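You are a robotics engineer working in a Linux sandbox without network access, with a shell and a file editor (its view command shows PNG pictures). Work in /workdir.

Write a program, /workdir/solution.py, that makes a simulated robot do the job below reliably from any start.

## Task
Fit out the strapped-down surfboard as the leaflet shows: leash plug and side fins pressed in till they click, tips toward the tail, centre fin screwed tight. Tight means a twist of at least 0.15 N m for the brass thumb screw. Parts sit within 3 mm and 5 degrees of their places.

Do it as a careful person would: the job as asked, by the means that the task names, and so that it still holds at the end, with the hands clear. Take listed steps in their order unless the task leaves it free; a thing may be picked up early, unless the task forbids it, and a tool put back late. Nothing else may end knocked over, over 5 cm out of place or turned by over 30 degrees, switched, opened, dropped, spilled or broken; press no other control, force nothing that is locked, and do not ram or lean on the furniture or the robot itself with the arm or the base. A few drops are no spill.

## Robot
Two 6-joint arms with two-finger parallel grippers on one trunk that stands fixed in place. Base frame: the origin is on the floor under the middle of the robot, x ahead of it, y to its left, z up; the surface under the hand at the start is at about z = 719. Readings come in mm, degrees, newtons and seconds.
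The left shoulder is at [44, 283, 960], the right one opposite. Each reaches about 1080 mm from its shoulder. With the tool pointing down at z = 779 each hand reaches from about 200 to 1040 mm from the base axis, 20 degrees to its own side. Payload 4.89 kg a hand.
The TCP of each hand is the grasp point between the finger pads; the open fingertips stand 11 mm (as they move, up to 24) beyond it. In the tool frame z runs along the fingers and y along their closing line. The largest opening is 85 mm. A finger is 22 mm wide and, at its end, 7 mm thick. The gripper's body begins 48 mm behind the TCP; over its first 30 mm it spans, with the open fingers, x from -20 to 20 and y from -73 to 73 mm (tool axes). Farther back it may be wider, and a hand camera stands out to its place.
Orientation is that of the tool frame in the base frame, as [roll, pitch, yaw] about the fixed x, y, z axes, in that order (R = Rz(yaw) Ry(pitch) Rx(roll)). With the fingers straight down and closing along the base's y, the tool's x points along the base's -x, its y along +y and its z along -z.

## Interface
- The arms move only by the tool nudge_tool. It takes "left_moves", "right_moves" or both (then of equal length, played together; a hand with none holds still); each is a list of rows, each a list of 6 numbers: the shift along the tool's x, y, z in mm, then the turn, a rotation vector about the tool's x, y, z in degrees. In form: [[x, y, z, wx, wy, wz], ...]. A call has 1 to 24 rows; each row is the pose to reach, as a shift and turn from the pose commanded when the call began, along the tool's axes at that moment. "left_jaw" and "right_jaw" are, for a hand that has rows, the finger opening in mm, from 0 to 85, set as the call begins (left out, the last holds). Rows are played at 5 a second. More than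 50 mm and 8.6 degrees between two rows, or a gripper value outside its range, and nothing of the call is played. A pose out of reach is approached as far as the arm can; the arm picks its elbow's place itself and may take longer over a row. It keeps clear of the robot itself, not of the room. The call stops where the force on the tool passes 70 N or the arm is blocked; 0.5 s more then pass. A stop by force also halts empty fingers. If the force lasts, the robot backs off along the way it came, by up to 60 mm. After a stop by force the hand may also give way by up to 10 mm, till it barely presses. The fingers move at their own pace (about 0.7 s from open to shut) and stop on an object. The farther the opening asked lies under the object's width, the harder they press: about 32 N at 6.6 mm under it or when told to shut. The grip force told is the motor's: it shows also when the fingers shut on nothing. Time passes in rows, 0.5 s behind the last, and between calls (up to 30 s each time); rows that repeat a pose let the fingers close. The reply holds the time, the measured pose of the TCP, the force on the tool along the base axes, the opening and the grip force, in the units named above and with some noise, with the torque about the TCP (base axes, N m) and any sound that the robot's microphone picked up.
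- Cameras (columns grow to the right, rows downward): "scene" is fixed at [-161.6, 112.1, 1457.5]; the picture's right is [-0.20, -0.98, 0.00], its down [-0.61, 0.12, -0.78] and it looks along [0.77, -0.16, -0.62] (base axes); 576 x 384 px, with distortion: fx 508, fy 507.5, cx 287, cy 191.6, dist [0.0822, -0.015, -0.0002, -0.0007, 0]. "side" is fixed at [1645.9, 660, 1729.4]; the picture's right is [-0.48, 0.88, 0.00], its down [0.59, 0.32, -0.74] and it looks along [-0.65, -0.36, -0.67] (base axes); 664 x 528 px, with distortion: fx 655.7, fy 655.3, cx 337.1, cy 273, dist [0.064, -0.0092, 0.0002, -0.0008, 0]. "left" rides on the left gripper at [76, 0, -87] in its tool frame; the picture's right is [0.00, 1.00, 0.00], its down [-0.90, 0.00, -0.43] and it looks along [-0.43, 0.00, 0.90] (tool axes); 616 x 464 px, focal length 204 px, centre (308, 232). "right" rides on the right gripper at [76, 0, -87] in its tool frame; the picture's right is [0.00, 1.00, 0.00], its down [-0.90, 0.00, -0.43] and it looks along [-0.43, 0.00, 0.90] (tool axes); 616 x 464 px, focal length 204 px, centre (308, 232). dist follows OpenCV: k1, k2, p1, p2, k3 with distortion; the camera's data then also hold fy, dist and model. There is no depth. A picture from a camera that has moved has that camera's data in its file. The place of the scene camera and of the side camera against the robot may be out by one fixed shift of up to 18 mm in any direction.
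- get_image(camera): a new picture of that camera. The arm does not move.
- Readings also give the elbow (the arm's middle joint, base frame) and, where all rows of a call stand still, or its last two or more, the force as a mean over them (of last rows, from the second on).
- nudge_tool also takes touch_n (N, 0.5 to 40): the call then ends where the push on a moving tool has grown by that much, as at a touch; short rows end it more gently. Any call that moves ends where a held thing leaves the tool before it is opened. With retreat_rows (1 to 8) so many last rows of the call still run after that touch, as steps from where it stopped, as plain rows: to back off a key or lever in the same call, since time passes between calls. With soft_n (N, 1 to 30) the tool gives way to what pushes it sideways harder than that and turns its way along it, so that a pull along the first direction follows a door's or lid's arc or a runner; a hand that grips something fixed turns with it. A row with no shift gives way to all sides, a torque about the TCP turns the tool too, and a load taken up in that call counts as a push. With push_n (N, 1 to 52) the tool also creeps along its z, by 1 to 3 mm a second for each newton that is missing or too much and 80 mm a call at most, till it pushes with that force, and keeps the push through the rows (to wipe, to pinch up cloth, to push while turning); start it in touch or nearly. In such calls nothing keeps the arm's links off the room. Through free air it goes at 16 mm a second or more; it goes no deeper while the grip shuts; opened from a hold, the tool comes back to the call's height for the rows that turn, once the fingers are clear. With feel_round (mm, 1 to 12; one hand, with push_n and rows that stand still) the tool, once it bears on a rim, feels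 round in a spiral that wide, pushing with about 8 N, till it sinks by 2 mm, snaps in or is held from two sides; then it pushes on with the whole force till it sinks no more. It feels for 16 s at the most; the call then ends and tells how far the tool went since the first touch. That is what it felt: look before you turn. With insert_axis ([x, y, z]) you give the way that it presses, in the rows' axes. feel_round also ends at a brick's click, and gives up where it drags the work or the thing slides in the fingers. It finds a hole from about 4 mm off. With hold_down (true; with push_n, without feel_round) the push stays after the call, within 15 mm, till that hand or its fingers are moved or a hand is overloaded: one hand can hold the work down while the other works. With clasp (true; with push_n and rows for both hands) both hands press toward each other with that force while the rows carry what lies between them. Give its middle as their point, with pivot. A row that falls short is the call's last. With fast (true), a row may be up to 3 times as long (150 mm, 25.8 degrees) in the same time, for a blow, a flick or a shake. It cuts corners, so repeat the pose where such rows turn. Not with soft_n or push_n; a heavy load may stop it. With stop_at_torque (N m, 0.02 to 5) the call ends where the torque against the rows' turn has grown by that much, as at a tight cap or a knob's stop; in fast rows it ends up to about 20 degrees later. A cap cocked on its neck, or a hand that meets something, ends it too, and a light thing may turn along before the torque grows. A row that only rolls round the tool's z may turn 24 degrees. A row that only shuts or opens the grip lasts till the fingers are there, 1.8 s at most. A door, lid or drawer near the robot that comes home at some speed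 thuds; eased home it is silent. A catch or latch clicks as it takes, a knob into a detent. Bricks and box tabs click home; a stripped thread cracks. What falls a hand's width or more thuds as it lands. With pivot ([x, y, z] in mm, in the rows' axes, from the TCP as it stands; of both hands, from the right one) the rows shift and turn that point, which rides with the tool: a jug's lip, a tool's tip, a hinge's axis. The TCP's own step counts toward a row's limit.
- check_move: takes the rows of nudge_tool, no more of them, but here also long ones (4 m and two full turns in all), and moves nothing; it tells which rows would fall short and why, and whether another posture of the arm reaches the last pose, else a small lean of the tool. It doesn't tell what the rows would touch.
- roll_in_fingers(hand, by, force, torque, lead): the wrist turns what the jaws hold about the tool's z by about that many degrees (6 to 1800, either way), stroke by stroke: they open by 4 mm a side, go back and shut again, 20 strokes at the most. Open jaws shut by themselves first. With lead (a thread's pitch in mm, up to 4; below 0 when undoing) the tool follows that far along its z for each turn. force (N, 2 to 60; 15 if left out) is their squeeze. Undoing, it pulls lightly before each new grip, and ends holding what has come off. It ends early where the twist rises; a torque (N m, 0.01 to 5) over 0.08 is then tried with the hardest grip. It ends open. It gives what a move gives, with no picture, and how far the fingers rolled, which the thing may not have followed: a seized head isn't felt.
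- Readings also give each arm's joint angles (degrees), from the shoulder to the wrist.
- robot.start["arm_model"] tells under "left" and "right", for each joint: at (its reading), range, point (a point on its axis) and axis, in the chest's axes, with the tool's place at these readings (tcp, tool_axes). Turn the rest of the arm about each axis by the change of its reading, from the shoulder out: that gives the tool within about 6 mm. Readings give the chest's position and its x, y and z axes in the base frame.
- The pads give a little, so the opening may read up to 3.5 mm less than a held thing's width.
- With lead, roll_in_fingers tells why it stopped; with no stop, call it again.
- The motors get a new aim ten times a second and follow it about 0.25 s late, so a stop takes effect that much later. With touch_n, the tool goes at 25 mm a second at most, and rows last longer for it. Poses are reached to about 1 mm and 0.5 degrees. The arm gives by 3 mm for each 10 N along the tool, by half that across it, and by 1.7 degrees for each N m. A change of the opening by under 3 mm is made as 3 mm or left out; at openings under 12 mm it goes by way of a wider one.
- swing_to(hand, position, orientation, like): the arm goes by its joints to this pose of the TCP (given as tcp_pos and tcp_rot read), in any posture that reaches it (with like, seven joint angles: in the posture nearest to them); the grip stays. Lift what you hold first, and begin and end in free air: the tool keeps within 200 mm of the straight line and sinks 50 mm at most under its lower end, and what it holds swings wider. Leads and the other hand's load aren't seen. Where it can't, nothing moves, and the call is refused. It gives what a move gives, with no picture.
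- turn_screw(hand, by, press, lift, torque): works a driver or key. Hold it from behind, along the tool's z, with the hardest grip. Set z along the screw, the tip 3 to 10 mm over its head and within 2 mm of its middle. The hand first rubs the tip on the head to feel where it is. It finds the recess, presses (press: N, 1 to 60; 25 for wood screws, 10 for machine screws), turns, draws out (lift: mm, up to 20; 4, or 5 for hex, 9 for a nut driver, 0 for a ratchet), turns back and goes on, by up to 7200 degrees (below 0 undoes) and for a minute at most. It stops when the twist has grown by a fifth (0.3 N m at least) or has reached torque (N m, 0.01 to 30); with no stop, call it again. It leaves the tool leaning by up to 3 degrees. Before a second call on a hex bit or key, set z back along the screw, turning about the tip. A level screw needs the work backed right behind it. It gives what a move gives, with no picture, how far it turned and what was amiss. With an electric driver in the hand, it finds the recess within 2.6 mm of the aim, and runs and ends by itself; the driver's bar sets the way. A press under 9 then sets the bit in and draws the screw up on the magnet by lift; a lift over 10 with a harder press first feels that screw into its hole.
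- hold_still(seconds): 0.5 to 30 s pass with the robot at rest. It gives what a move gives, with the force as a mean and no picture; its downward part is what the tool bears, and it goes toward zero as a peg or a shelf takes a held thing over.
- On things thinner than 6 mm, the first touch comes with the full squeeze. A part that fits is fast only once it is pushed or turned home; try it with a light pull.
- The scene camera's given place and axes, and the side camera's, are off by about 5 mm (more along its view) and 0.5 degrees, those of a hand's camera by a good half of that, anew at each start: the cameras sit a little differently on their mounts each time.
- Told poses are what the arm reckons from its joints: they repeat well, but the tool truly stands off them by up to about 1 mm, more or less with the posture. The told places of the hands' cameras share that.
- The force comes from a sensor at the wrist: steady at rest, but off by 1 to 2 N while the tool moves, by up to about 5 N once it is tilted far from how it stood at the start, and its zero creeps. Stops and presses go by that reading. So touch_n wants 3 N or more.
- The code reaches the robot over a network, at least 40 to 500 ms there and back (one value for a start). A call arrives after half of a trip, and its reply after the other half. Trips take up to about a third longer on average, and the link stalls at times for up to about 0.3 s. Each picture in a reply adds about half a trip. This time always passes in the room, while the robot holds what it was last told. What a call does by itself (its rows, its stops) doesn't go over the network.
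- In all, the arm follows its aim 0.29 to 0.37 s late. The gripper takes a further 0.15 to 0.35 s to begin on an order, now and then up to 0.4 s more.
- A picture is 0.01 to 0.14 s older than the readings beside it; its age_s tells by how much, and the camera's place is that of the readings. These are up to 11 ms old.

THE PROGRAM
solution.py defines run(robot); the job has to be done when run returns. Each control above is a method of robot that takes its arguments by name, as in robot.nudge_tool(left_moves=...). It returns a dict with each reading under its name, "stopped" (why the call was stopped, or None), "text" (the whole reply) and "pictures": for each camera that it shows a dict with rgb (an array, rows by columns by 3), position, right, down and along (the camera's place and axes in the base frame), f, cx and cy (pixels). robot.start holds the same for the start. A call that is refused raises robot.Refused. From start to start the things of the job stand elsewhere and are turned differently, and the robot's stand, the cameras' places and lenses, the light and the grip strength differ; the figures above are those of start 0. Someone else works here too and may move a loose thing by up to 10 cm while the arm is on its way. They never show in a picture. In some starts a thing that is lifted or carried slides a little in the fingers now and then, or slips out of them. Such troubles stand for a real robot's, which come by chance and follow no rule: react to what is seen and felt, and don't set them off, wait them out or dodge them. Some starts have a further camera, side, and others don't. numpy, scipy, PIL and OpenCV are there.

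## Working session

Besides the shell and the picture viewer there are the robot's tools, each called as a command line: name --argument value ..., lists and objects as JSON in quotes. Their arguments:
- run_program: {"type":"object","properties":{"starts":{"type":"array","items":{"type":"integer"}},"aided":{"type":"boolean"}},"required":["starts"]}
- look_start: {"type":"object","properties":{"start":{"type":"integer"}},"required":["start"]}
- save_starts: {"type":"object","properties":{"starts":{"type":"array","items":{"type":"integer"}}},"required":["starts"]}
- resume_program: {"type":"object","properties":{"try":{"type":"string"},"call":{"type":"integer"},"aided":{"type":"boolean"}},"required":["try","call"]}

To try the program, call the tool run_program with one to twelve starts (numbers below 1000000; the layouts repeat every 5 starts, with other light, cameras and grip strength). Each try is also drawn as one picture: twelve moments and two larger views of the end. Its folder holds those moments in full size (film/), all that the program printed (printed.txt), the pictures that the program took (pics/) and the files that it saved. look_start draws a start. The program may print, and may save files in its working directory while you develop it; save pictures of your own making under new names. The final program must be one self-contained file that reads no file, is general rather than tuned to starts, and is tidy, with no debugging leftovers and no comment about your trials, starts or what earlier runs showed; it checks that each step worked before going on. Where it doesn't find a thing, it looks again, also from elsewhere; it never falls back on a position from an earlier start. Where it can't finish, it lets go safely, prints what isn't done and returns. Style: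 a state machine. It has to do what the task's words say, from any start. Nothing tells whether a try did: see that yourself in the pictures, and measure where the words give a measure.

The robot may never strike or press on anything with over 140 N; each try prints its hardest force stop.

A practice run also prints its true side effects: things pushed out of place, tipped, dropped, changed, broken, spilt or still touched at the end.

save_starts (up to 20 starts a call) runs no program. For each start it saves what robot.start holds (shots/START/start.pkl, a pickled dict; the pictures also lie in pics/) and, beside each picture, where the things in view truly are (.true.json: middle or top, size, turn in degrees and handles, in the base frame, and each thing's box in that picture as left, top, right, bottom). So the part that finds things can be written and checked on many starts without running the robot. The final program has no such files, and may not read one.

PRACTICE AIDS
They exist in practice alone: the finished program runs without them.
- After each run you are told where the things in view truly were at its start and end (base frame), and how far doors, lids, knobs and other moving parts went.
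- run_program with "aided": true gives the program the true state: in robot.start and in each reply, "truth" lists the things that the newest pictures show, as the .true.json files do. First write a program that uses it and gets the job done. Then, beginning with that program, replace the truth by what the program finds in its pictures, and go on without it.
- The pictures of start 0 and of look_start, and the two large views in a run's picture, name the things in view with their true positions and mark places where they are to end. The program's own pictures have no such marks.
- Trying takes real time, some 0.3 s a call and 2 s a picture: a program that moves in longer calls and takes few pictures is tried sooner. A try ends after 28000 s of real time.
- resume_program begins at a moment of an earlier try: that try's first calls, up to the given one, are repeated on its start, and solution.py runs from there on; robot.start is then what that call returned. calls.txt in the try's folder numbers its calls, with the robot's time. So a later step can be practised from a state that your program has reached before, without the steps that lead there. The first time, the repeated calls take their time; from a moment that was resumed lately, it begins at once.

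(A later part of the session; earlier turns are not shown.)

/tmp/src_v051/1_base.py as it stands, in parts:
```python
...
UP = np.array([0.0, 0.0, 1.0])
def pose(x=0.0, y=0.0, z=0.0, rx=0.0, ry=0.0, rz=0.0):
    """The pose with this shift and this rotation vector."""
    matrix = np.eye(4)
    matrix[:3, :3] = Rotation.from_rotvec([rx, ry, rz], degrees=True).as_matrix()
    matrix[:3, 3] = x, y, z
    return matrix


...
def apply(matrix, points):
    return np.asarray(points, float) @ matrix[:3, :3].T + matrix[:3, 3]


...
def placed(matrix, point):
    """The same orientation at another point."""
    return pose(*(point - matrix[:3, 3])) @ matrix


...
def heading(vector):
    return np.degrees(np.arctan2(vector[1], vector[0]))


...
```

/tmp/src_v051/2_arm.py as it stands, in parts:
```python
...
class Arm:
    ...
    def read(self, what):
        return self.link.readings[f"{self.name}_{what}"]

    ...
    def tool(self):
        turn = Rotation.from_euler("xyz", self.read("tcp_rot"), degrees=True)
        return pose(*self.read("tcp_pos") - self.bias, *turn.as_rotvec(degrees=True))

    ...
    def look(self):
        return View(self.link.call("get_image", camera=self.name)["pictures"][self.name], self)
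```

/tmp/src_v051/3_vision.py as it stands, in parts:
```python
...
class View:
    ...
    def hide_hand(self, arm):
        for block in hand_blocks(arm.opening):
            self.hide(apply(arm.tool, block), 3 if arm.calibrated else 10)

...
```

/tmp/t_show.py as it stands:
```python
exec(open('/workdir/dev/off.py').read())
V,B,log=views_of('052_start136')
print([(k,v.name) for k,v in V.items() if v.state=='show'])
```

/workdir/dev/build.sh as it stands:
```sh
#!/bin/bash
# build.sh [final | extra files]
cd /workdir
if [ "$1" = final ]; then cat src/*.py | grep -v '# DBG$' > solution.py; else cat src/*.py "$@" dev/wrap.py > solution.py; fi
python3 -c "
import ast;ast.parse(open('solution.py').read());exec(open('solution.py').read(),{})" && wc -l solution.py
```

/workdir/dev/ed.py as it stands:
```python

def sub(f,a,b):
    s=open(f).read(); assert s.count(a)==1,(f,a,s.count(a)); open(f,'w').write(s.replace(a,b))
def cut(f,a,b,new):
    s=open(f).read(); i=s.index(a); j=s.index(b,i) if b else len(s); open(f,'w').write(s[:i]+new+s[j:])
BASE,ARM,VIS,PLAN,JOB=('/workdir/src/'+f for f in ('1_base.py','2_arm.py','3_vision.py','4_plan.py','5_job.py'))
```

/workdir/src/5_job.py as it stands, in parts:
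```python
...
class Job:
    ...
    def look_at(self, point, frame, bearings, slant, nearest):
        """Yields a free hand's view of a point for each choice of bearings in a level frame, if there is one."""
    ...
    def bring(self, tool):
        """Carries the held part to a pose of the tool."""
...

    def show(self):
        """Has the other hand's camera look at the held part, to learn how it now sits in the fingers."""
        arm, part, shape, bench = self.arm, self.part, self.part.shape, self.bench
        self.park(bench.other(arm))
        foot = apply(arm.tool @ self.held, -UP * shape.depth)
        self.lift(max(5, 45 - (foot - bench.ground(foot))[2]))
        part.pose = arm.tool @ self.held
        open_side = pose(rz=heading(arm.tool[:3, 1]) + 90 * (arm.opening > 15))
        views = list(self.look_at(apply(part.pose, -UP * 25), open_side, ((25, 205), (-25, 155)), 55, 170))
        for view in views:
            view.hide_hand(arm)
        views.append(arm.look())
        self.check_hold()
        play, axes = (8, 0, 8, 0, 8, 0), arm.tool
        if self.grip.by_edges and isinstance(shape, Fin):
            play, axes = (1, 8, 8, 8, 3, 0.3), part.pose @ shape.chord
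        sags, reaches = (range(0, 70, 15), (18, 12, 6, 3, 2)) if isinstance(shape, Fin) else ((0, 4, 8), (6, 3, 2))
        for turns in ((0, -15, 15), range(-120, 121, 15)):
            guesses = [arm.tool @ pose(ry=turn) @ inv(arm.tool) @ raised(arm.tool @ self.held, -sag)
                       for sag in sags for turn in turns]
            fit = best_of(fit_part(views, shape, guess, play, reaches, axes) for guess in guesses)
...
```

```bash
cd /workdir && OMP_NUM_THREADS=1 python3 dev/t_show.py -60; python3 - <<'E'
exec(open('dev/ed.py').read())
sub(JOB,'''    def show(self):
''','''    def views_of_held(self):
        """The free hand's views of the held part, from the sides that the fingers leave open."""
        arm, part = self.arm, self.part
        part.pose = arm.tool @ self.held
        open_side = pose(rz=heading(arm.tool[:3, 1]) + 90 * (arm.opening > 15))
        views = list(self.look_at(apply(part.pose, -UP * 25), open_side, ((25, 205), (-25, 155)), 55, 170))
        for view in views:
            view.hide_hand(arm)
        return views

    def show(self):
''')
sub(JOB,'''        part.pose = arm.tool @ self.held
        open_side = pose(rz=heading(arm.tool[:3, 1]) + 90 * (arm.opening > 15))
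        views = list(self.look_at(apply(part.pose, -UP * 25), open_side, ((25, 205), (-25, 155)), 55, 170))
        for view in views:
            view.hide_hand(arm)
        views.append(arm.look())
''','''        views = self.views_of_held()
        if not views:    # near the tail the other hand has more room
            _, y, z = apply(inv(bench.board), arm.aim[:3, 3])
            clear = z + 65 - apply(inv(bench.board) @ part.pose, -UP * shape.depth)[2]
            self.bring(placed(arm.aim, apply(bench.board, (-80, np.copysign(70, y), clear))))
            views = self.views_of_held()
        views.append(arm.look())
''')
E
dev/build.sh
```

```text
 r2>2 | l2>2 | l2>2 | l1>2 | l2>2 | l2>2 | l2>2
 l2>2 | l2>2 | l2>2 | l0>2 | l2>2 | l2>2 | l2>2
 r2>2 | r2>2 | r2>2 | r2>2 l1>2 | r2>2 | r2>2 | r2>2
 r2>2 | r2>2 | r2>2 | r2>2 l1>2 | r2>2 | r2>2 | r2>2
 r2>2 | l2>2 | l2>2 | l1>2 | l2>2 | l2>2 | l2>2
2041 solution.py
```

run_program --starts '[136]' --aided true

```text
start 136: the program ran to its end; ended at 1492 s after 419 calls; force stops 0; side effects: none; picture: runs/053_start136/film.png
truly, at the start (base frame, mm): teal centre fin middle [485.0, -61.0, 794.0], turned -122.0 degrees; orange side fin middle [429.0, -50.0, 783.0], turned -122.0 degrees; orange side fin middle [564.0, -134.0, 783.0], turned -122.0 degrees; yellow side fin middle [386.0, -20.0, 773.0], turned -122.0 degrees; yellow side fin middle [521.0, -104.0, 773.0], turned -122.0 degrees; brass thumb screw middle [444.0, 67.0, 737.0], turned -122.0 degrees; red leash plug middle [494.0, 32.0, 743.0], turned -117.0 degrees; leaflet middle [876.0, -130.0, 848.0], turned -108.0 degrees
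truly, at the end (base frame, mm): teal centre fin middle [791.0, 299.0, 866.0], turned -122.0 degrees; orange side fin middle [994.0, 370.0, 855.0], turned -122.0 degrees; orange side fin middle [765.0, 513.0, 855.0], turned -122.0 degrees; yellow side fin middle [894.0, 258.0, 845.0], turned -122.0 degrees; yellow side fin middle [708.0, 374.0, 845.0], turned -122.0 degrees; brass thumb screw middle [833.0, 367.0, 809.0], turned -153.0 degrees; red leash plug middle [727.0, 196.0, 800.0], turned -120.0 degrees; truck hanger middle [258.0, -737.0, 795.0], turned -122.0 degrees; leaflet middle [580.0, -878.0, 848.0], turned -122.0 degrees
CARRY: the part slipped out of the left hand
CARRY: the left arm stopped: stopped in row 3 (left hand): the force on the tool changed by as much as was ask
ENTER: the orange side fin touches too early
ENTER: the orange side fin touches too early
ENTER: the orange side fin touches too early
ENTER: the orange side fin touches too early
ENTER: the orange side fin touches too early
ENTER: the orange side fin touches too early
ENTER: the orange side fin touches too early
ENTER: the orange side fin touches too early
snaps 5 tight 1
```

```bash
cd /workdir && cp /tmp/solution_v051.py solution.py; sed -n '/far front fin/,/far rear fin/p' runs/053_start136/dbg.txt | grep -E "cost|shown|^[A-Z]{4}|Found|   aim|expect" | sed -E 's/  +/ /g; s/ side fin//; s/ F \[.*//' | cut -c1-135 | head -60
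```

```text
far front fin left cost 234 g20 lean 20 20 to [-300. 135. 1.] final
 expect E[993.9 370.9 889.4] y-121.9 t0.1 f826.0 4.4 T[994 370 889] y-122 t0 f826
 aim [0. 0.] at [0.02 0.18] 7.7
near front fin left cost 211 g0 lean 0 0 to [-300. -135. 1.] final
CARRY: the left arm stopped: stopped in row 3 (left hand): the force on the tool changed by as much as was asked; the commanded pose no
 shown [ 17.07 0. -18.9 0. -0.1 -0. ] 0.56 48 3 E[756.1 498.8 895.4] y-122.1 t0.1 f831.9 T[772 512 874] y-122 t9 f810
 expect E[765.1 513.1 890.6] y-121.6 t0.1 f827.1 3.1 T[780 526 869] y-120 t9 f805
 aim [0. 0.] at [0.3 0.14] -21.1
ENTER: the orange touches too early
 shown [-3.36 -0.16 -4.43 0. 0.15 0. ] 0.6 52 3 E[766.5 515.8 909.6] y-121.6 t0.1 f846.2 T[779 527 892] y-119 t8 f829
 expect E[764.9 513.4 889.7] y-122.1 t0.1 f826.3 3.1 T[777 524 872] y-119 t7 f809
 aim [0. 0.] at [-0.09 0.05] -17.2
ENTER: the orange touches too early
 shown [-7.71 0.17 -6.42 -0. 0.37 -0. ] 0.57 49 3 E[768.9 519.1 907.8] y-122.1 t0.4 f844.2 T[777 524 896] y-118 t7 f833
 expect E[765. 513. 889.8] y-121.6 t0.3 f826.2 3.1 T[772 518 878] y-118 t6 f813
 aim [0. 0.] at [0.74 0.01] -11.4
ENTER: the orange touches too early
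 shown [-4.61 0.28 -4.3 -0. 1.82 -0. ] 0.65 57 3 E[766.7 515.1 909.7] y-121.6 t1.5 f845.5 T[772 519 903] y-118 t5 f839
 expect E[764.9 513.7 889.5] y-122.1 t0.4 f825.9 3.1 T[770 517 882] y-118 t5 f817
 aim [0. 0.] at [0.44 0.86] -7.9
ENTER: the orange touches too early
 shown [-3.91 0.19 -1.67 0. 1.68 0. ] 0.76 66 3 E[766.2 515.5 912.6] y-122.1 t1.6 f848.4 T[770 518 907] y-118 t4 f844
 expect E[764.8 513.8 889.2] y-121.6 t0.3 f825.7 2.7 T[768 516 884] y-118 t3 f818
 aim [0. 0.] at [-0.01 -0.21] -6.1
ENTER: the orange touches too early
 shown [-0.51 0. -1.91 0. -0.35 -0. ] 0.83 75 3 E[764.6 513.9 912.6] y-121.9 t0.3 f848.9 T[767 516 909] y-119 t2 f843
 expect E[765. 512.9 889.7] y-121.9 t0.3 f826.2 2.7 T[767 515 886] y-119 t2 f821
 aim [0. 0.] at [-0.17 -0.01] -3.3
ENTER: the orange touches too early
 shown [-1.41 -0. -2.15 0. -0.23 -0. ] 0.87 77 3 E[766.3 514.3 912.1] y-121.9 t0.3 f848.6 T[767 515 910] y-120 t1 f845
 expect E[765.5 513.1 889.4] y-122.0 t0.1 f826.0 2.7 T[766 514 888] y-120 t1 f823
 aim [0. 0.] at [0.55 0.22] -1.4
 aim [ 0. -0.7] at [-0.05 -0.71] -2.6
ENTER: the orange touches too early
 shown [ 0.38 -0.03 -0.05 -0. -0.15 -0. ] 0.87 78 3 E[763.4 513. 914.3] y-122.0 t0.1 f850.8 T[764 514 912] y-120 t1 f847
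 expect E[764.9 512.8 889.7] y-122.0 t0.1 f826.2 2.7 T[765 514 888] y-120 t1 f822
 aim [0. 0.] at [-0.22 0.54] -1.2
 aim [ 0. -0.7] at [ 0.03 -1.5 ] -1.4
 aim [0. 0.7] at [ 0.4 -0.42] -2.1
 aim [ 0. -1.4] at [ 0.04 -1.83] -3.2
ENTER: the orange touches too early
 shown [-0.15 0.36 -1.05 -0. -0.19 0. ] 0.9 82 3 E[763.4 514.5 913.4] y-121.9 t0.2 f849.8 T[764 515 912] y-121 t1 f847
 expect E[764.8 513. 889.6] y-121.9 t0.2 f826.0 2.4 T[765 513 888] y-121 t1 f823
 aim [0. 0.] at [0.23 0.15] 8.0
near front fin left cost 214 g0 lean 0 0 to [-300. -135. 1.] final
 expect E[765.2 513.1 889.5] y-121.8 t0.1 f826.1 4.4 T[765 513 873] y-122 t0 f810
 aim [0. 0.] at [-0.38 0.28] -2.0
 aim [ 0. -0.7] at [-0.61 0.23] -2.1
 aim [0. 0.7] at [-0.53 0.28] -2.1
 aim [ 0. -1.4] at [-0.53 0.28] -2.1
far rear fin left cost 210 g0 lean 0 0 to [-150. 110. 1.] final
```

```bash
cd /workdir && ls && wc -l src/*.py solution.py && diff -r src /tmp/src_v051 | head -150; cmp solution.py /tmp/solution_v051.py && echo same
```

```text
dev
pics
runs
shots
solution.py
src
start0
   238 src/1_base.py
   233 src/2_arm.py
   439 src/3_vision.py
   460 src/4_plan.py
   610 src/5_job.py
  1942 solution.py
  3922 total
diff -r src/5_job.py /tmp/src_v051/5_job.py
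522,531d521
<     def views_of_held(self):
<         """The free hand's views of the held part, from the sides that the fingers leave open."""
<         arm, part = self.arm, self.part
<         part.pose = arm.tool @ self.held
<         open_side = pose(rz=heading(arm.tool[:3, 1]) + 90 * (arm.opening > 15))
<         views = list(self.look_at(apply(part.pose, -UP * 25), open_side, ((25, 205), (-25, 155)), 55, 170))
<         for view in views:
<             view.hide_hand(arm)
<         return views
< 
538,543c528,532
<         views = self.views_of_held()
<         if not views:    # near the tail the other hand has more room
<             _, y, z = apply(inv(bench.board), arm.aim[:3, 3])
<             clear = z + 65 - apply(inv(bench.board) @ part.pose, -UP * shape.depth)[2]
<             self.bring(placed(arm.aim, apply(bench.board, (-80, np.copysign(70, y), clear))))
<             views = self.views_of_held()
---
>         part.pose = arm.tool @ self.held
>         open_side = pose(rz=heading(arm.tool[:3, 1]) + 90 * (arm.opening > 15))
>         views = list(self.look_at(apply(part.pose, -UP * 25), open_side, ((25, 205), (-25, 155)), 55, 170))
>         for view in views:
>             view.hide_hand(arm)
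same
```

```bash
cd /workdir && cat src/5_job.py
```

```text
# ------------------------------------------------------------------------- state machine

class State(Enum):
    SURVEY = auto()
    CALIBRATE = auto()
    STUDY_RACK = auto()
    CHOOSE = auto()
    LOCATE = auto()
    DRAG = auto()
    GRASP = auto()
    CARRY = auto()
    SET_DOWN = auto()
    ENTER = auto()
    PRESS_FIN = auto()
    PRESS_PLUG = auto()
    TIGHTEN = auto()
    INSPECT = auto()
    RECOVER = auto()
    SHOW = auto()
    SEARCH = auto()
    GIVE_UP = auto()
    FINISH = auto()
    DONE = auto()


FASTENING = {PLUG: State.PRESS_PLUG, SCREW: State.TIGHTEN}
SCREW_TWIST = 0.25      # N m; 0.15 counts as tight
SETBACKS_PER_STEP = 10
ROUNDS_PER_STEP = 16
SEARCH_AREAS = ((140, -40, 30), (-150, 0, 30), (30, -20, -75), (350, -70, 30),
                (-420, 0, 30), (140, 200, 30), (-150, -190, -75), (0, 110, -75))


def search_pattern(shape):
    """The offsets at which a part's foot is tried, the nearest first."""
    if isinstance(shape, Fin):
        offsets = itertools.product((0, 1.6, -1.6), np.arange(-4, 5) * 0.7)
    else:
        offsets = [(1.1 * (i + j / 2), 0.95 * j) for i, j in itertools.product(range(-3, 4), repeat=2)]
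    return sorted((offset for offset in offsets if norm(offset) < 3.4), key=norm)


class Job:
    """Each state is the method of its name; it returns the next state or raises Trouble."""

    def __init__(self, robot):
        self.link = Link(robot)
        self.arms = [Arm(self.link, name) for name in ("left", "right")]
        self.bench = None
        self.todo = leaflet(1)
        self.setbacks = self.rounds = 0
        self.shunned = []
        self.arm = self.part = self.grip = self.place = None
        self.site = None    # the board's pose as the working hand finds it round the place
        self.held = None    # the part's pose in the tool frame
        self.clicks = 0     # how many had been heard before the part was entered

    def run(self):
        state = State.SURVEY
        while state is not State.DONE:
            try:
                state = getattr(self, state.name.lower())()
            except (Trouble, ValueError, cv2.error) as trouble:    # a fit may also fail for want of data
                print(f"{state.name}: {trouble}")
                state = self.after_trouble_in(state)
        print("Not done: " + ", ".join(step.name for step in self.todo) if self.todo else "All parts are fitted.")

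    def after_trouble_in(self, state):
        self.setbacks += 1
        if state is State.FINISH:
            return State.DONE
        if state is State.GIVE_UP:
            return State.FINISH
        if self.setbacks > SETBACKS_PER_STEP:
            return State.GIVE_UP
        return state if self.part is None else State.RECOVER

    # ---- moves that several states share

    def way_to(self, arm, goal, *load):
        way = self.bench.route(arm, goal, *load)
        if way is None:
            raise Trouble(f"there is no clear way for the {arm.name} arm")
        return way

    def travel(self, arm, goal, jaw):
        """Takes an empty hand to a pose; while a part is astray, it feels its way down."""
        way = self.way_to(arm, goal, max(jaw, arm.opening))
        if self.part and self.part.suspects:
            arm.glide(*way[:-1], jaw=jaw)
            arm.glide(goal, step=10, touch=8)
        else:
            arm.glide(*way, jaw=jaw)

    def park(self, arm):
        if gap(arm.aim, arm.rest)[0] > 20:
            self.travel(arm, arm.rest, arm.opening)

    def look_from(self, arm, tool, jaw=85):
        if self.held is None:
            self.park(self.bench.other(arm))
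        self.travel(arm, tool, jaw)
        return arm.look()

    def look_at(self, point, frame, bearings, slant, nearest):
        """Yields a free hand's view of a point for each choice of bearings in a level frame, if there is one."""
        arms = [arm for arm in self.arms if self.held is None or arm is not self.arm]
        taken = []
        for choice in bearings:
            wishes = [(frame @ pose(rz=bearing) @ pose(ry=slant))[:3, 2] for bearing in choice]
            if lookout := self.bench.lookout(arms, point, wishes, taken, nearest, self.part):
                view = self.look_from(*lookout)
                taken.append(unit(view.camera[:3, 3] - point))
                yield view

    def holding(self):
        return self.held is not None and self.grip.width[0] < self.arm.opening < self.grip.width[1]

    def check_hold(self):
        if not self.holding():
            raise Trouble(f"the {self.part.shape.name} is not in the fingers")

    def lift(self, height):
        self.arm.glide(self.arm.within_reach(raised(self.arm.aim, height), 1), step=5)

    def bring(self, tool):
        """Carries the held part to a pose of the tool."""
        arm = self.arm
        self.park(self.bench.other(arm))
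        load = arm.opening, self.part, self.held
        way = self.way_to(arm, arm.within_reach(tool, 2), *load)
        arm.glide(*way, step=30, touch=10 if self.bench.room(arm, way[-1:], *load) < 0 else None)
        self.check_hold()

    def let_go(self):
        arm = self.arm
        self.part.pose, self.held = arm.tool @ self.held, None
        arm.set_jaw(self.grip.opening)
        arm.glide(arm.within_reach(arm.aim @ pose(z=-self.grip.run_in), 1), step=12)

    def put_down(self):
        """Lowers what is still in the fingers, however it hangs there, till it rests on something; and lets go."""
        arm = self.arm
        if self.held is not None:
            if arm.opening > 1.5 and arm.read("gripper_force") > 10:
                arm.move(raised(arm.aim, self.bench.table - arm.aim[2, 3]), step=4, touch=4)
            self.let_go()

    def tool_for(self, depth, offset=(0, 0)):
        """The pose of the tool that has the held part's foot this deep at its place."""
        return self.site @ pose(*offset, self.place.sunk - depth) @ self.place.pose @ inv(self.held)

    def foot(self):
        """The offset and the depth of the held part's foot at its place."""
        offset = apply(inv(self.site) @ self.arm.tool @ self.held - self.place.pose, -UP * self.part.shape.depth)
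        return offset[:2], self.place.sunk - offset[2]

    def bear_down(self, enough):
        """Presses harder step by step, keeping the tool over one spot, till enough() or 50 N; then eases off."""
        arm = self.arm
        spot = arm.tool[:3, 3]
        for _ in range(30):
            drift = (arm.tool[:3, 3] - spot)[:2] * (arm.force[2] > 6)
            arm.move(pose(*(-0.6 * drift), -2.5) @ arm.aim, step=1.3)
            print('   press', (arm.tool[:3, 3] - spot) @ self.site[:3, :3], 'tool over mouth', round(arm.tool[2, 3] - self.site[2, 3], 1), 'F', arm.force @ self.site[:3, :3], arm.opening)  # DBG
            done = enough()
            if done or arm.force[2] > 50:
                break
        arm.move(placed(arm.aim, (*spot[:2], arm.tool[2, 3])), step=4)
        return done

    # ---- finding the work

    def survey(self):
        """Finds the board and the rack roughly, in the first pictures or else from other places."""
        arms = {arm.name: arm for arm in self.arms}
        pictures = self.link.robot.start["pictures"]
        if self.setbacks:
            for arm in self.arms:
                out = (380 + 90 * (self.setbacks % 3), arm.side * (-80 + 160 * (self.setbacks % 2)), 220)
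                tool = arm.upright(arm.base + out)
                arm.glide(raised(arm.aim, max(0, tool[2, 3] - arm.aim[2, 3])), tool)
            pictures = {name: self.link.call("get_image", camera=name)["pictures"][name] for name in pictures}
        views = [View(picture, arms.get(name)) for name, picture in pictures.items()]
        fits = [fit for fit in (find_board(view, self.arms[0].base[2] - 150) for view in views) if fit]
        if not fits:
            raise Trouble("the board's fin boxes are not in sight")
        bench = Bench(self.arms, max(fits, key=lambda fit: fit.count).pose)
        for view in views:
            view.balance(bench.board)
        around = bench.board @ pose(100, 0, RACK_OVER_TABLE - BOARD_OVER_TABLE)
        rack, order, score = find_rack(views, around, 450, 6, range(-180, 180, 10))
        print('survey', len(fits), score, six(inv(bench.board) @ rack))  # DBG
        if score < 0.15:
            raise Trouble("the rack of fins is not in sight")
        bench.stock_rack(rack, order)
        self.bench, self.todo = bench, leaflet(bench.far_side)
        return State.CALIBRATE

    def calibrate(self):
        """Finds each hand camera's true seat, and the board's pose, from views of the flanges."""
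        bench = self.bench
        boards = {}
        for arm in sorted(self.arms, key=lambda arm: -norm(arm.base - bench.rack[:3, 3])):
            over = apply(bench.board, (-140 + 10 * self.setbacks, -30 * bench.far_side, 170 + 5 * self.setbacks))
            middle = arm.within_reach(placed(DOWN, over), 35)[:3, 3]
            tools = [arm.upright(middle - UP * drop, roll)
                     for drop, roll in ((0, -50), (0, 120), (115, 120), (115, 30), (115, -60))]
            tools += [arm.upright(middle - UP * 170) @ pose(rx=lean) @ pose(z=-130) for lean in (-28, 28)]
            views = [self.look_from(arm, arm.within_reach(tool, 15)) for tool in tools]
            first = find_board(views[0], bench.board[2, 3]) or find_board(views[1], bench.board[2, 3])
            mount, fit = fit_mount(views, first.pose if first else bench.board)
            print(arm.name, six(mount).round(2), round(fit.share, 2), fit.count, six(fit.pose).round(2))  # DBG
            if fit.share < 0.8 or fit.count < 600:
                raise Trouble(f"the {arm.name} camera's views of the board do not agree")
            arm.mount, arm.calibrated, bench.board = mount, True, fit.pose
            arm.gains = views[1].balance(bench.board)
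            boards[arm] = fit.pose
        bench.board = between(*boards.values(), 0.5)
        for arm, board in boards.items():
            arm.bias = apply(board - bench.board, (-140, 0, 0))
            arm.aim = pose(*-arm.bias) @ arm.aim
        return State.STUDY_RACK

    def study_rack(self):
        """Finds the rack, its fins, the plug and the screw from close above."""
        bench = self.bench
        arm = min(self.arms, key=lambda arm: norm(arm.base - bench.rack[:3, 3]))
        around = placed(bench.board, (*bench.rack[:2, 3], bench.table + RACK_OVER_TABLE))
        tools = [around @ pose(-20 - 10 * self.setbacks, y, 190 + 15 * self.setbacks) @ DOWN for y in (-120, 0, 110)]
        tools = [arm.rolled(tool, np.clip(arm.posture(tool).roll, -150, 150)) for tool in tools]
        views = [self.look_from(arm, arm.within_reach(tool, 15)) for tool in tools]
        rack, order, score = find_rack(views, around, 90 + 30 * self.setbacks, 3, range(-180, 180, 4))
        fit = fit_rack(views, rack, dict(zip(RACK_SLOTS, order)), (6, 6, 0.3, 0, 0, 2), (7, 4, 2))
        print(arm.name, 'rack', score, six(inv(rack) @ fit.pose), fit.share, six(inv(bench.board) @ fit.pose))  # DBG
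        if score < 0.15 or fit.share < 0.55:
            raise Trouble("the fins in the rack are not made out")
        bench.stock_rack(fit.pose, order)
        bench.find_table_edge(views)
        for view, part in itertools.product(views, bench.parts):
            view.hide(apply(part.pose, part.shape.crown), 2)
        for shape in (PLUG, SCREW):
            found = bench.find(views, shape, bench.rack[:3, 3], 240, [bench.rack @ pose(*RACK_SCREW)])
            bench.parts.append(Part(shape, found.pose))
        self.setbacks = 0
        return State.CHOOSE

    # ---- fetching

    @property
    def seat(self):
        """Where the present step's part ends, in the board's frame."""
        step = self.todo[0]
        return pose(step.x, step.y, step.shape.seated)

    def stands_in(self):
        """Whether the plug or the screw stands in its mouth, a loose plug with its bar along the board."""
        shape, offset = self.part.shape, inv(self.bench.board @ self.seat) @ self.part.pose
        turned = shape is PLUG and offset[2, 3] > 8 and abs(wrap(heading(offset[:3, 0]), 180)) > 3
        inside = norm(offset[:2, 3]) < 3 and offset[2, 3] + shape.seated < shape.standing + 3 and tilt(offset) < 10
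        return isinstance(shape, Round) and inside and not turned

    def choose(self):
        """Ticks off a step whose part is home; else picks the part, arm, grip and place for the next move."""
        if not self.todo:
            return State.FINISH
        bench, step = self.bench, self.todo[0]
        parts = [part for part in bench.parts if part.shape is step.shape and not part.fitted]
        parts = [part for part in parts if part.slot is None] or parts
        self.part = parts[0]
        offset = inv(bench.board @ self.seat) @ self.part.pose
        if self.part.fastened and norm(offset[:3, 3]) < 3 and tilt(offset) < 4:
            self.part.fitted, self.setbacks, self.rounds, self.shunned = True, 0, 0, []
            self.todo.pop(0)
            return State.CHOOSE
        self.rounds += 1
        if self.rounds > ROUNDS_PER_STEP:
            return State.GIVE_UP
        if self.stands_in():
            return FASTENING[step.shape]
        self.part.turn_seen = tilt(self.part.pose) < 3
        for allowed in (1, 2, 6, None):
            plans = [(bench.plan(part, bench.places(step, part)[:allowed], self.shunned), part) for part in parts]
            move, self.part = min(plans, key=lambda plan: plan[0].cost)
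            if move.cost < (LAST_RESORT if allowed else np.inf):
                _, self.arm, self.grip, self.part.pose, self.place = move
                print(step.name, self.arm.name, 'cost', round(move.cost), 'g%d' % self.grip.cost + 'E' * self.grip.by_edges + 'D' * self.grip.drags, 'lean', round(180 - tilt(self.part.pose @ self.grip.hold)), round(180 - tilt(self.place.pose @ self.grip.hold)), 'to', self.place.pose[:3, 3].round(), 'final' * self.place.final)  # DBG
                return State.LOCATE
        raise Trouble(f"no hand can bring the {step.shape.name} to its place")

    def locate(self):
        """Brings the open hand up to the part and sees where that is now."""
        arm, grip, part, bench = self.arm, self.grip, self.part, self.bench
        self.shunned.append(part.pose @ grip.hold)
        ready = grip.hold @ pose(z=-grip.run_in)
        if isinstance(part.shape, Round):
            views = []
            for height in (65, 0):
                tool = arm.within_reach(raised(part.pose @ ready, height), 1)
                views.append(self.look_from(arm, tool, grip.opening))
                fit = bench.fit_loose(views, part.shape, part.pose, height_known=True)
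                print('  located', six(inv(part.pose) @ fit.pose), round(fit.share, 2), expect(part, fit.pose), truth_of(part))  # DBG
                if fit.share < 0.55:
                    raise Trouble(f"the {part.shape.name} is no longer where it was")
                part.pose = fit.pose
< truncated lines 308-328 >
... so the last bit to a brink follows after another look
        path = [part.pose, *itertools.takewhile(lambda where: bench.strain(arm, grip, part, [where]) < np.inf, path)]
        arm.glide(raised(part.pose @ grip.hold, 4), step=5, touch=6)
        part.pose = path[-1]
        arm.move(*(raised(bench.flattened(part.shape, where) @ grip.hold, -3) for where in path[:1] * 3 + path), step=8)
        print('  dragged', len(path), arm.force, arm.opening)  # DBG
        self.lift(50)
        return State.SEARCH

    def grasp(self):
        """Shuts the fingers on the part and lifts it clear."""
        arm, grip, part = self.arm, self.grip, self.part
        self.held, part.slot = inv(grip.hold), None
        if not arm.move(part.pose @ grip.hold, step=5, touch=6):
            print('  touched', six(inv(arm.tool) @ part.pose @ grip.hold), arm.force)  # DBG
            if gap(arm.tool, part.pose @ grip.hold)[0] > (10 if isinstance(part.shape, Fin) else 6):
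                raise Trouble(f"the hand met something at the {part.shape.name}")
            arm.move(placed(arm.aim, apply(arm.tool, -0.6 * UP)), step=3)
        offset = six(inv(arm.tool) @ part.pose @ grip.hold)
        self.held = pose(*(offset * (1, 0, 1, 0, 1, 0))) @ self.held
        arm.set_jaw(0)
        print('  shut', arm.opening, arm.read('gripper_force'), arm.force, six(inv(arm.aim) @ arm.tool))  # DBG
        self.check_hold()
        self.shunned.pop()
        part.fastened = False
        lift_off = self.bench.lift_off(part.shape, arm.aim @ self.held)
        arm.glide(*(arm.within_reach(where @ inv(self.held), 1) for where in lift_off), step=5)
        return State.CARRY

    def carry(self):
        """Brings the part over its place, and sees where exactly that is."""
        arm, shape, bench = self.arm, self.part.shape, self.bench
        self.site = bench.board
        self.bring(self.tool_for(-40))
        arm.glide(self.tool_for(-20), step=5, touch=5)
        view = arm.look()
        self.check_hold()
        if self.grip.by_edges:
            fit = fit_part([view], shape, arm.tool @ self.held, (3, 1, 2, 0.5, 4, 0.3), (8, 4, 2))
            print('  in hand', six(inv(arm.tool @ self.held) @ fit.pose), round(fit.share, 2))  # DBG
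            if fit.share > 0.6 and abs(unit(apply(inv(self.held), CAMERA))[1]) > 0.6:
                self.held = inv(arm.tool) @ fit.pose
        print('  expect', expect(self.part, arm.tool @ self.held), arm.opening, truth_of(self.part, arm.tool @ self.held))  # DBG
        if not self.place.sunk:
            return State.SET_DOWN
        view.hide(apply(arm.tool @ self.held, shape.hull), 2)
        self.site = board_near(view, bench.board, self.place.pose)
        if shape is SCREW:
            hole = ring_edges((*self.seat[:2, 3], -1.5), 2.3, 24)
            fit = fit_pose([(view, hole, any_edge)], self.site, (1, 0.5, 0, 0, 0, 0), (3, 2))
            print('  hole', six(inv(self.site) @ fit.pose), round(fit.share, 2), fit.count)  # DBG
            self.site = fit.pose
        return State.ENTER

    def set_down(self):
        """Lays the part on the board, to take it anew."""
        self.arm.move(self.tool_for(-4), step=3, touch=4)
        self.arm.move(self.tool_for(0), step=0.8, touch=3)
        self.let_go()
        return State.SEARCH

    # ---- fitting

    def probe(self, offset, rim):
        """Moves the held part to an offset just over the rim and feels down.  False if walls keep it from there."""
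        arm, shape = self.arm, self.part.shape
        if not arm.move(self.tool_for(rim - 1.5, offset), step=2, touch=4, rest=3) or norm(arm.force[:2]) > 2.2:
            return norm(offset) == 0 or norm(arm.force[:2]) < 1.2 * abs(arm.force[2])
        arm.settle()
        if not arm.move(self.tool_for(rim + shape.entry + 2, offset), step=0.8, touch=3, rest=3):
            if isinstance(shape, Round):
                arm.move(raised(arm.aim, -2.5), step=1, rest=3)    # a light push lets the chamfer guide it
        return True

    def enter(self):
        """Lowers the part's foot into the mouth; where it meets the rim, it is tried a little beside."""
        arm, shape = self.arm, self.part.shape
        self.clicks, rim = self.link.clicks(), 0.0
        for offset in search_pattern(shape):
            walled_in = not self.probe(offset, rim)
            self.check_hold()
            at, sunk = self.foot()
            print('   aim', np.array(offset), 'at', at, round(sunk, 1), 'F', arm.force @ self.site[:3, :3], walled_in)  # DBG
            if walled_in or sunk > min(rim, rim / 2) + shape.entry:
                break
            rim = sunk
            if rim < (-12 if isinstance(shape, Round) else -6 if self.grip.by_edges else -2.5):
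                raise Trouble(f"the {shape.name} touches too early")
            arm.move(self.tool_for(rim - 1, offset), step=3, rest=0)
        else:
            raise Trouble(f"the {shape.name} does not go in")
        self.site = pose(*0.2 * arm.force[:2]) @ self.site @ pose(*at)
        arm.move(self.tool_for(sunk + 0.5), rest=3)
        if isinstance(shape, Fin):
            return State.PRESS_FIN
        self.let_go()
        return FASTENING[shape]

    def press_fin(self):
        """Presses a side fin till it clicks, the centre fin till it bottoms; one to be taken anew is only stood in."""
        arm, part = self.arm, self.part
        home = self.place.final and self.grip.firm
        clicks = self.clicks + (home and part.shape is not TEAL)
        arm.move(self.tool_for(11), step=2, touch=5, rest=3)
        print('   deep', self.foot(), arm.force)  # DBG
        if not self.bear_down(lambda: self.link.clicks() >= clicks and arm.force[2] > (12 if home else 1.5)):
            raise Trouble(f"the {part.shape.name} did not go home")
        part.fastened = home
        self.let_go()
        return State.INSPECT

    def measure(self, view, where):
        """Sees how the part sits in its mouth, which leaves little play but in height.  False if it is not made out."""
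        bench, part, shape = self.bench, self.part, self.part.shape
        self.site = board_near(view, bench.board, where)
        play = (2, 0.3, 3, 0.3, 3, 0) if isinstance(shape, Fin) else (0.3, 0.3, 3, 0, 0, 0)
        home = self.site @ where
        fit = best_of(fit_part([view], shape, raised(home, rise), play, (6, 3, 2), floor=home[2, 3] - shape.seated)
                      for rise in (shape.standing - shape.seated, 0))
        if shape is PLUG:
            fit = fit._replace(pose=fit.pose @ pose(rz=bar_turn([view], fit.pose)))
        print('  sits', shape.name, six(inv(home) @ fit.pose), round(fit.share, 2), fit.count, 'paint', round(paint_share([view], shape, fit.pose, shape.core), 2), view.arm.name, six(inv(fit.pose) @ view.camera)[:3], truth_of(part, fit.pose))  # DBG
        made_out = fit.share > 0.55 and fit.count > 20 and paint_share([view], shape, fit.pose, shape.core) > 0.2
        if made_out:
            part.pose, part.askew = bench.board @ inv(self.site) @ fit.pose, False
        return made_out

    def stand_over(self):
        """Sets the hand that reaches best upright over the plug or screw, and sees how that stands."""
        shape = self.part.shape
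        tool = self.bench.board @ pose(*self.seat[:2, 3], shape.standing + fingertip(36) + 10) @ DOWN
        self.arm = max(self.arms, key=lambda arm: min(8, arm.posture(tool).slack) + (arm is self.arm))
        if not self.measure(self.look_from(self.arm, tool, 36), self.seat):
            raise Trouble(f"the {shape.name} does not stand in its place")

    def press_plug(self):
        """Presses the plug with the shut fingers till it clicks and lies low."""
        self.stand_over()
        if not self.stands_in():
            return State.CHOOSE
        arm = self.arm
        home = self.site @ self.seat @ pose(z=fingertip(0)) @ DOWN
        arm.set_jaw(0)
        arm.move(raised(home, -5), step=1, touch=3)
        self.bear_down(lambda: self.link.clicks() > self.clicks and arm.force[2] > 20)
        self.part.fastened = arm.tool[2, 3] - home[2, 3] < 2
        print('   proud', arm.tool[2, 3] - home[2, 3])  # DBG
        self.lift(40)
        if not self.part.fastened:
            raise Trouble("the leash plug did not go home")
        return State.INSPECT

    def tighten(self):
        """Rolls the screw in the fingers till the twist is well over what counts as tight."""
        self.stand_over()
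        if not self.stands_in():
            return State.CHOOSE
        arm = self.arm
        arm.glide(self.site @ self.seat @ pose(z=fingertip(24) - 4.2) @ DOWN, step=4, touch=5)
        for _ in range(6):
            reply = self.link.call("roll_in_fingers", hand=arm.name, by=720, force=20, torque=SCREW_TWIST, lead=0.4)
            print('   roll', reply.get('fingers rolled'), reply["stopped"], arm.tool[2, 3] - self.site[2, 3], arm.force)  # DBG
            if reply["stopped"]:
                break
        self.part.fastened = "rose to the torque" in str(reply["stopped"])
        arm.reset_aim()
        self.lift(25)
        if not self.part.fastened:
            raise Trouble("the thumb screw did not come tight")
        return State.INSPECT

    def inspect(self):
        """Looks at the part from aside, and from other sides if need be, to measure how it sits in its mouth."""
        bench, part = self.bench, self.part
        where = self.seat if part.fastened else self.place.pose
        part.pose = bench.board @ where
        middle = apply(part.pose, part.shape.core).mean(axis=0)
        views = self.look_at(middle, bench.board, ((90, -90), (60,), (-120,)), 55, 170)
        if not any(self.measure(view, where) for view in views):
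            raise Trouble(f"the {part.shape.name} is not seen in its place")
        return State.CHOOSE

    # ---- setbacks and the end

    def recover(self):
        """Frees the hand after a setback, and has the part looked at anew, in the fingers or where it lies."""
        self.link.call("hold_still", seconds=2)    # a part that has fallen has to lie still before it is sought
        for arm in self.arms:
            arm.reset_aim()
        if self.holding():
            return State.SHOW
        self.put_down()
        return State.SEARCH

    def views_of_held(self):
        """The free hand's views of the held part, from the sides that the fingers leave open."""
        arm, part = self.arm, self.part
        part.pose = arm.tool @ self.held
        open_side = pose(rz=heading(arm.tool[:3, 1]) + 90 * (arm.opening > 15))
        views = list(self.look_at(apply(part.pose, -UP * 25), open_side, ((25, 205), (-25, 155)), 55, 170))
        for view in views:
            view.hide_hand(arm)
        return views

    def show(self):
        """Has the other hand's camera look at the held part, to learn how it now sits in the fingers."""
        arm, part, shape, bench = self.arm, self.part, self.part.shape, self.bench
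        self.park(bench.other(arm))
        foot = apply(arm.tool @ self.held, -UP * shape.depth)
        self.lift(max(5, 45 - (foot - bench.ground(foot))[2]))
        views = self.views_of_held()
        if not views:    # near the tail the other hand has more room
            _, y, z = apply(inv(bench.board), arm.aim[:3, 3])
            clear = z + 65 - apply(inv(bench.board) @ part.pose, -UP * shape.depth)[2]
            self.bring(placed(arm.aim, apply(bench.board, (-80, np.copysign(70, y), clear))))
            views = self.views_of_held()
        views.append(arm.look())
        self.check_hold()
        play, axes = (8, 0, 8, 0, 8, 0), arm.tool
        if self.grip.by_edges and isinstance(shape, Fin):
            play, axes = (1, 8, 8, 8, 3, 0.3), part.pose @ shape.chord
        sags, reaches = (range(0, 70, 15), (18, 12, 6, 3, 2)) if isinstance(shape, Fin) else ((0, 4, 8), (6, 3, 2))
        for turns in ((0, -15, 15), range(-120, 121, 15)):
            guesses = [arm.tool @ pose(ry=turn) @ inv(arm.tool) @ raised(arm.tool @ self.held, -sag)
                       for sag in sags for turn in turns]
            fit = best_of(fit_part(views, shape, guess, play, reaches, axes) for guess in guesses)
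            print('  shown', six(inv(part.pose) @ fit.pose), round(fit.share, 2), fit.count, len(views), expect(part, fit.pose), truth_of(part, fit.pose))  # DBG
            if fit.share > 0.5:
                break
        else:
            self.park(bench.other(arm))
            self.put_down()
            raise Trouble(f"the {shape.name} is not made out in the fingers")
        self.held = inv(arm.tool) @ fit.pose
        self.grip = self.grip._replace(hold=inv(self.held), firm=self.grip.firm and gap(part.pose, fit.pose)[0] < 25)
        part.askew |= self.setbacks > 2
        self.place = bench.plan(part, bench.places(self.todo[0], part), in_hand=(arm, self.grip)).place
        return State.CARRY

    def search(self):
        """Seeks the part from three sides, round its last place and then all over; confirms a find from close by."""
        bench, part, shape = self.bench, self.part, self.part.shape

        def find_round(point, half, slant, nearest):
            views = [bench.mask(view, part, point)
                     for view in self.look_at(point, bench.board, ((110,), (0,), (-110,)), slant, nearest)]
            fit = bench.find(views, shape, point, half, [part.suspects[-1], part.first_pose, bench.board @ self.seat])
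            print('  found' if half > 100 else 'Found', shape.name, round(fit.share, 2), fit.count, apply(inv(bench.board) @ fit.pose, shape.middle).round(), expect(part, fit.pose), truth_of(part, fit.pose))  # DBG
            part.suspects.append(fit.pose)
            return fit

        part.slot, part.suspects = None, part.suspects + [part.pose]
        last = np.r_[part.pose[:2, 3], bench.board[2, 3] + 30]
        finds = []
        for point in (last, *apply(bench.board, np.multiply(SEARCH_AREAS, (1, bench.far_side, 1)))):
            glimpse = find_round(point, 270, 30, 290)
            fit = find_round(apply(glimpse.pose, shape.middle), 70, 42, 170)
            finds.append(fit)
            if fit.share > (0.5 if isinstance(shape, Fin) else 0.62):
                break
            del part.suspects[-1 if glimpse.share or fit.share else -2:]
        fit = max(finds, key=lambda find: find.share)
        if fit.share < 0.48:
            print(f"The {shape.name} is nowhere to be seen.")
            return State.GIVE_UP
        part.pose, part.suspects = fit.pose, []
        part.askew = isinstance(shape, Round) or abs(fit.pose[2, 1]) < 0.9999
        return State.CHOOSE

    def give_up(self):
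        self.put_down()
        return State.FINISH

    def finish(self):
        """Takes both hands clear of the work, the idle one first."""
        if self.bench:
            for arm in sorted(self.arms, key=lambda arm: arm is self.arm):
                self.park(arm)
        return State.DONE


def run(robot):
    Job(robot).run()
```

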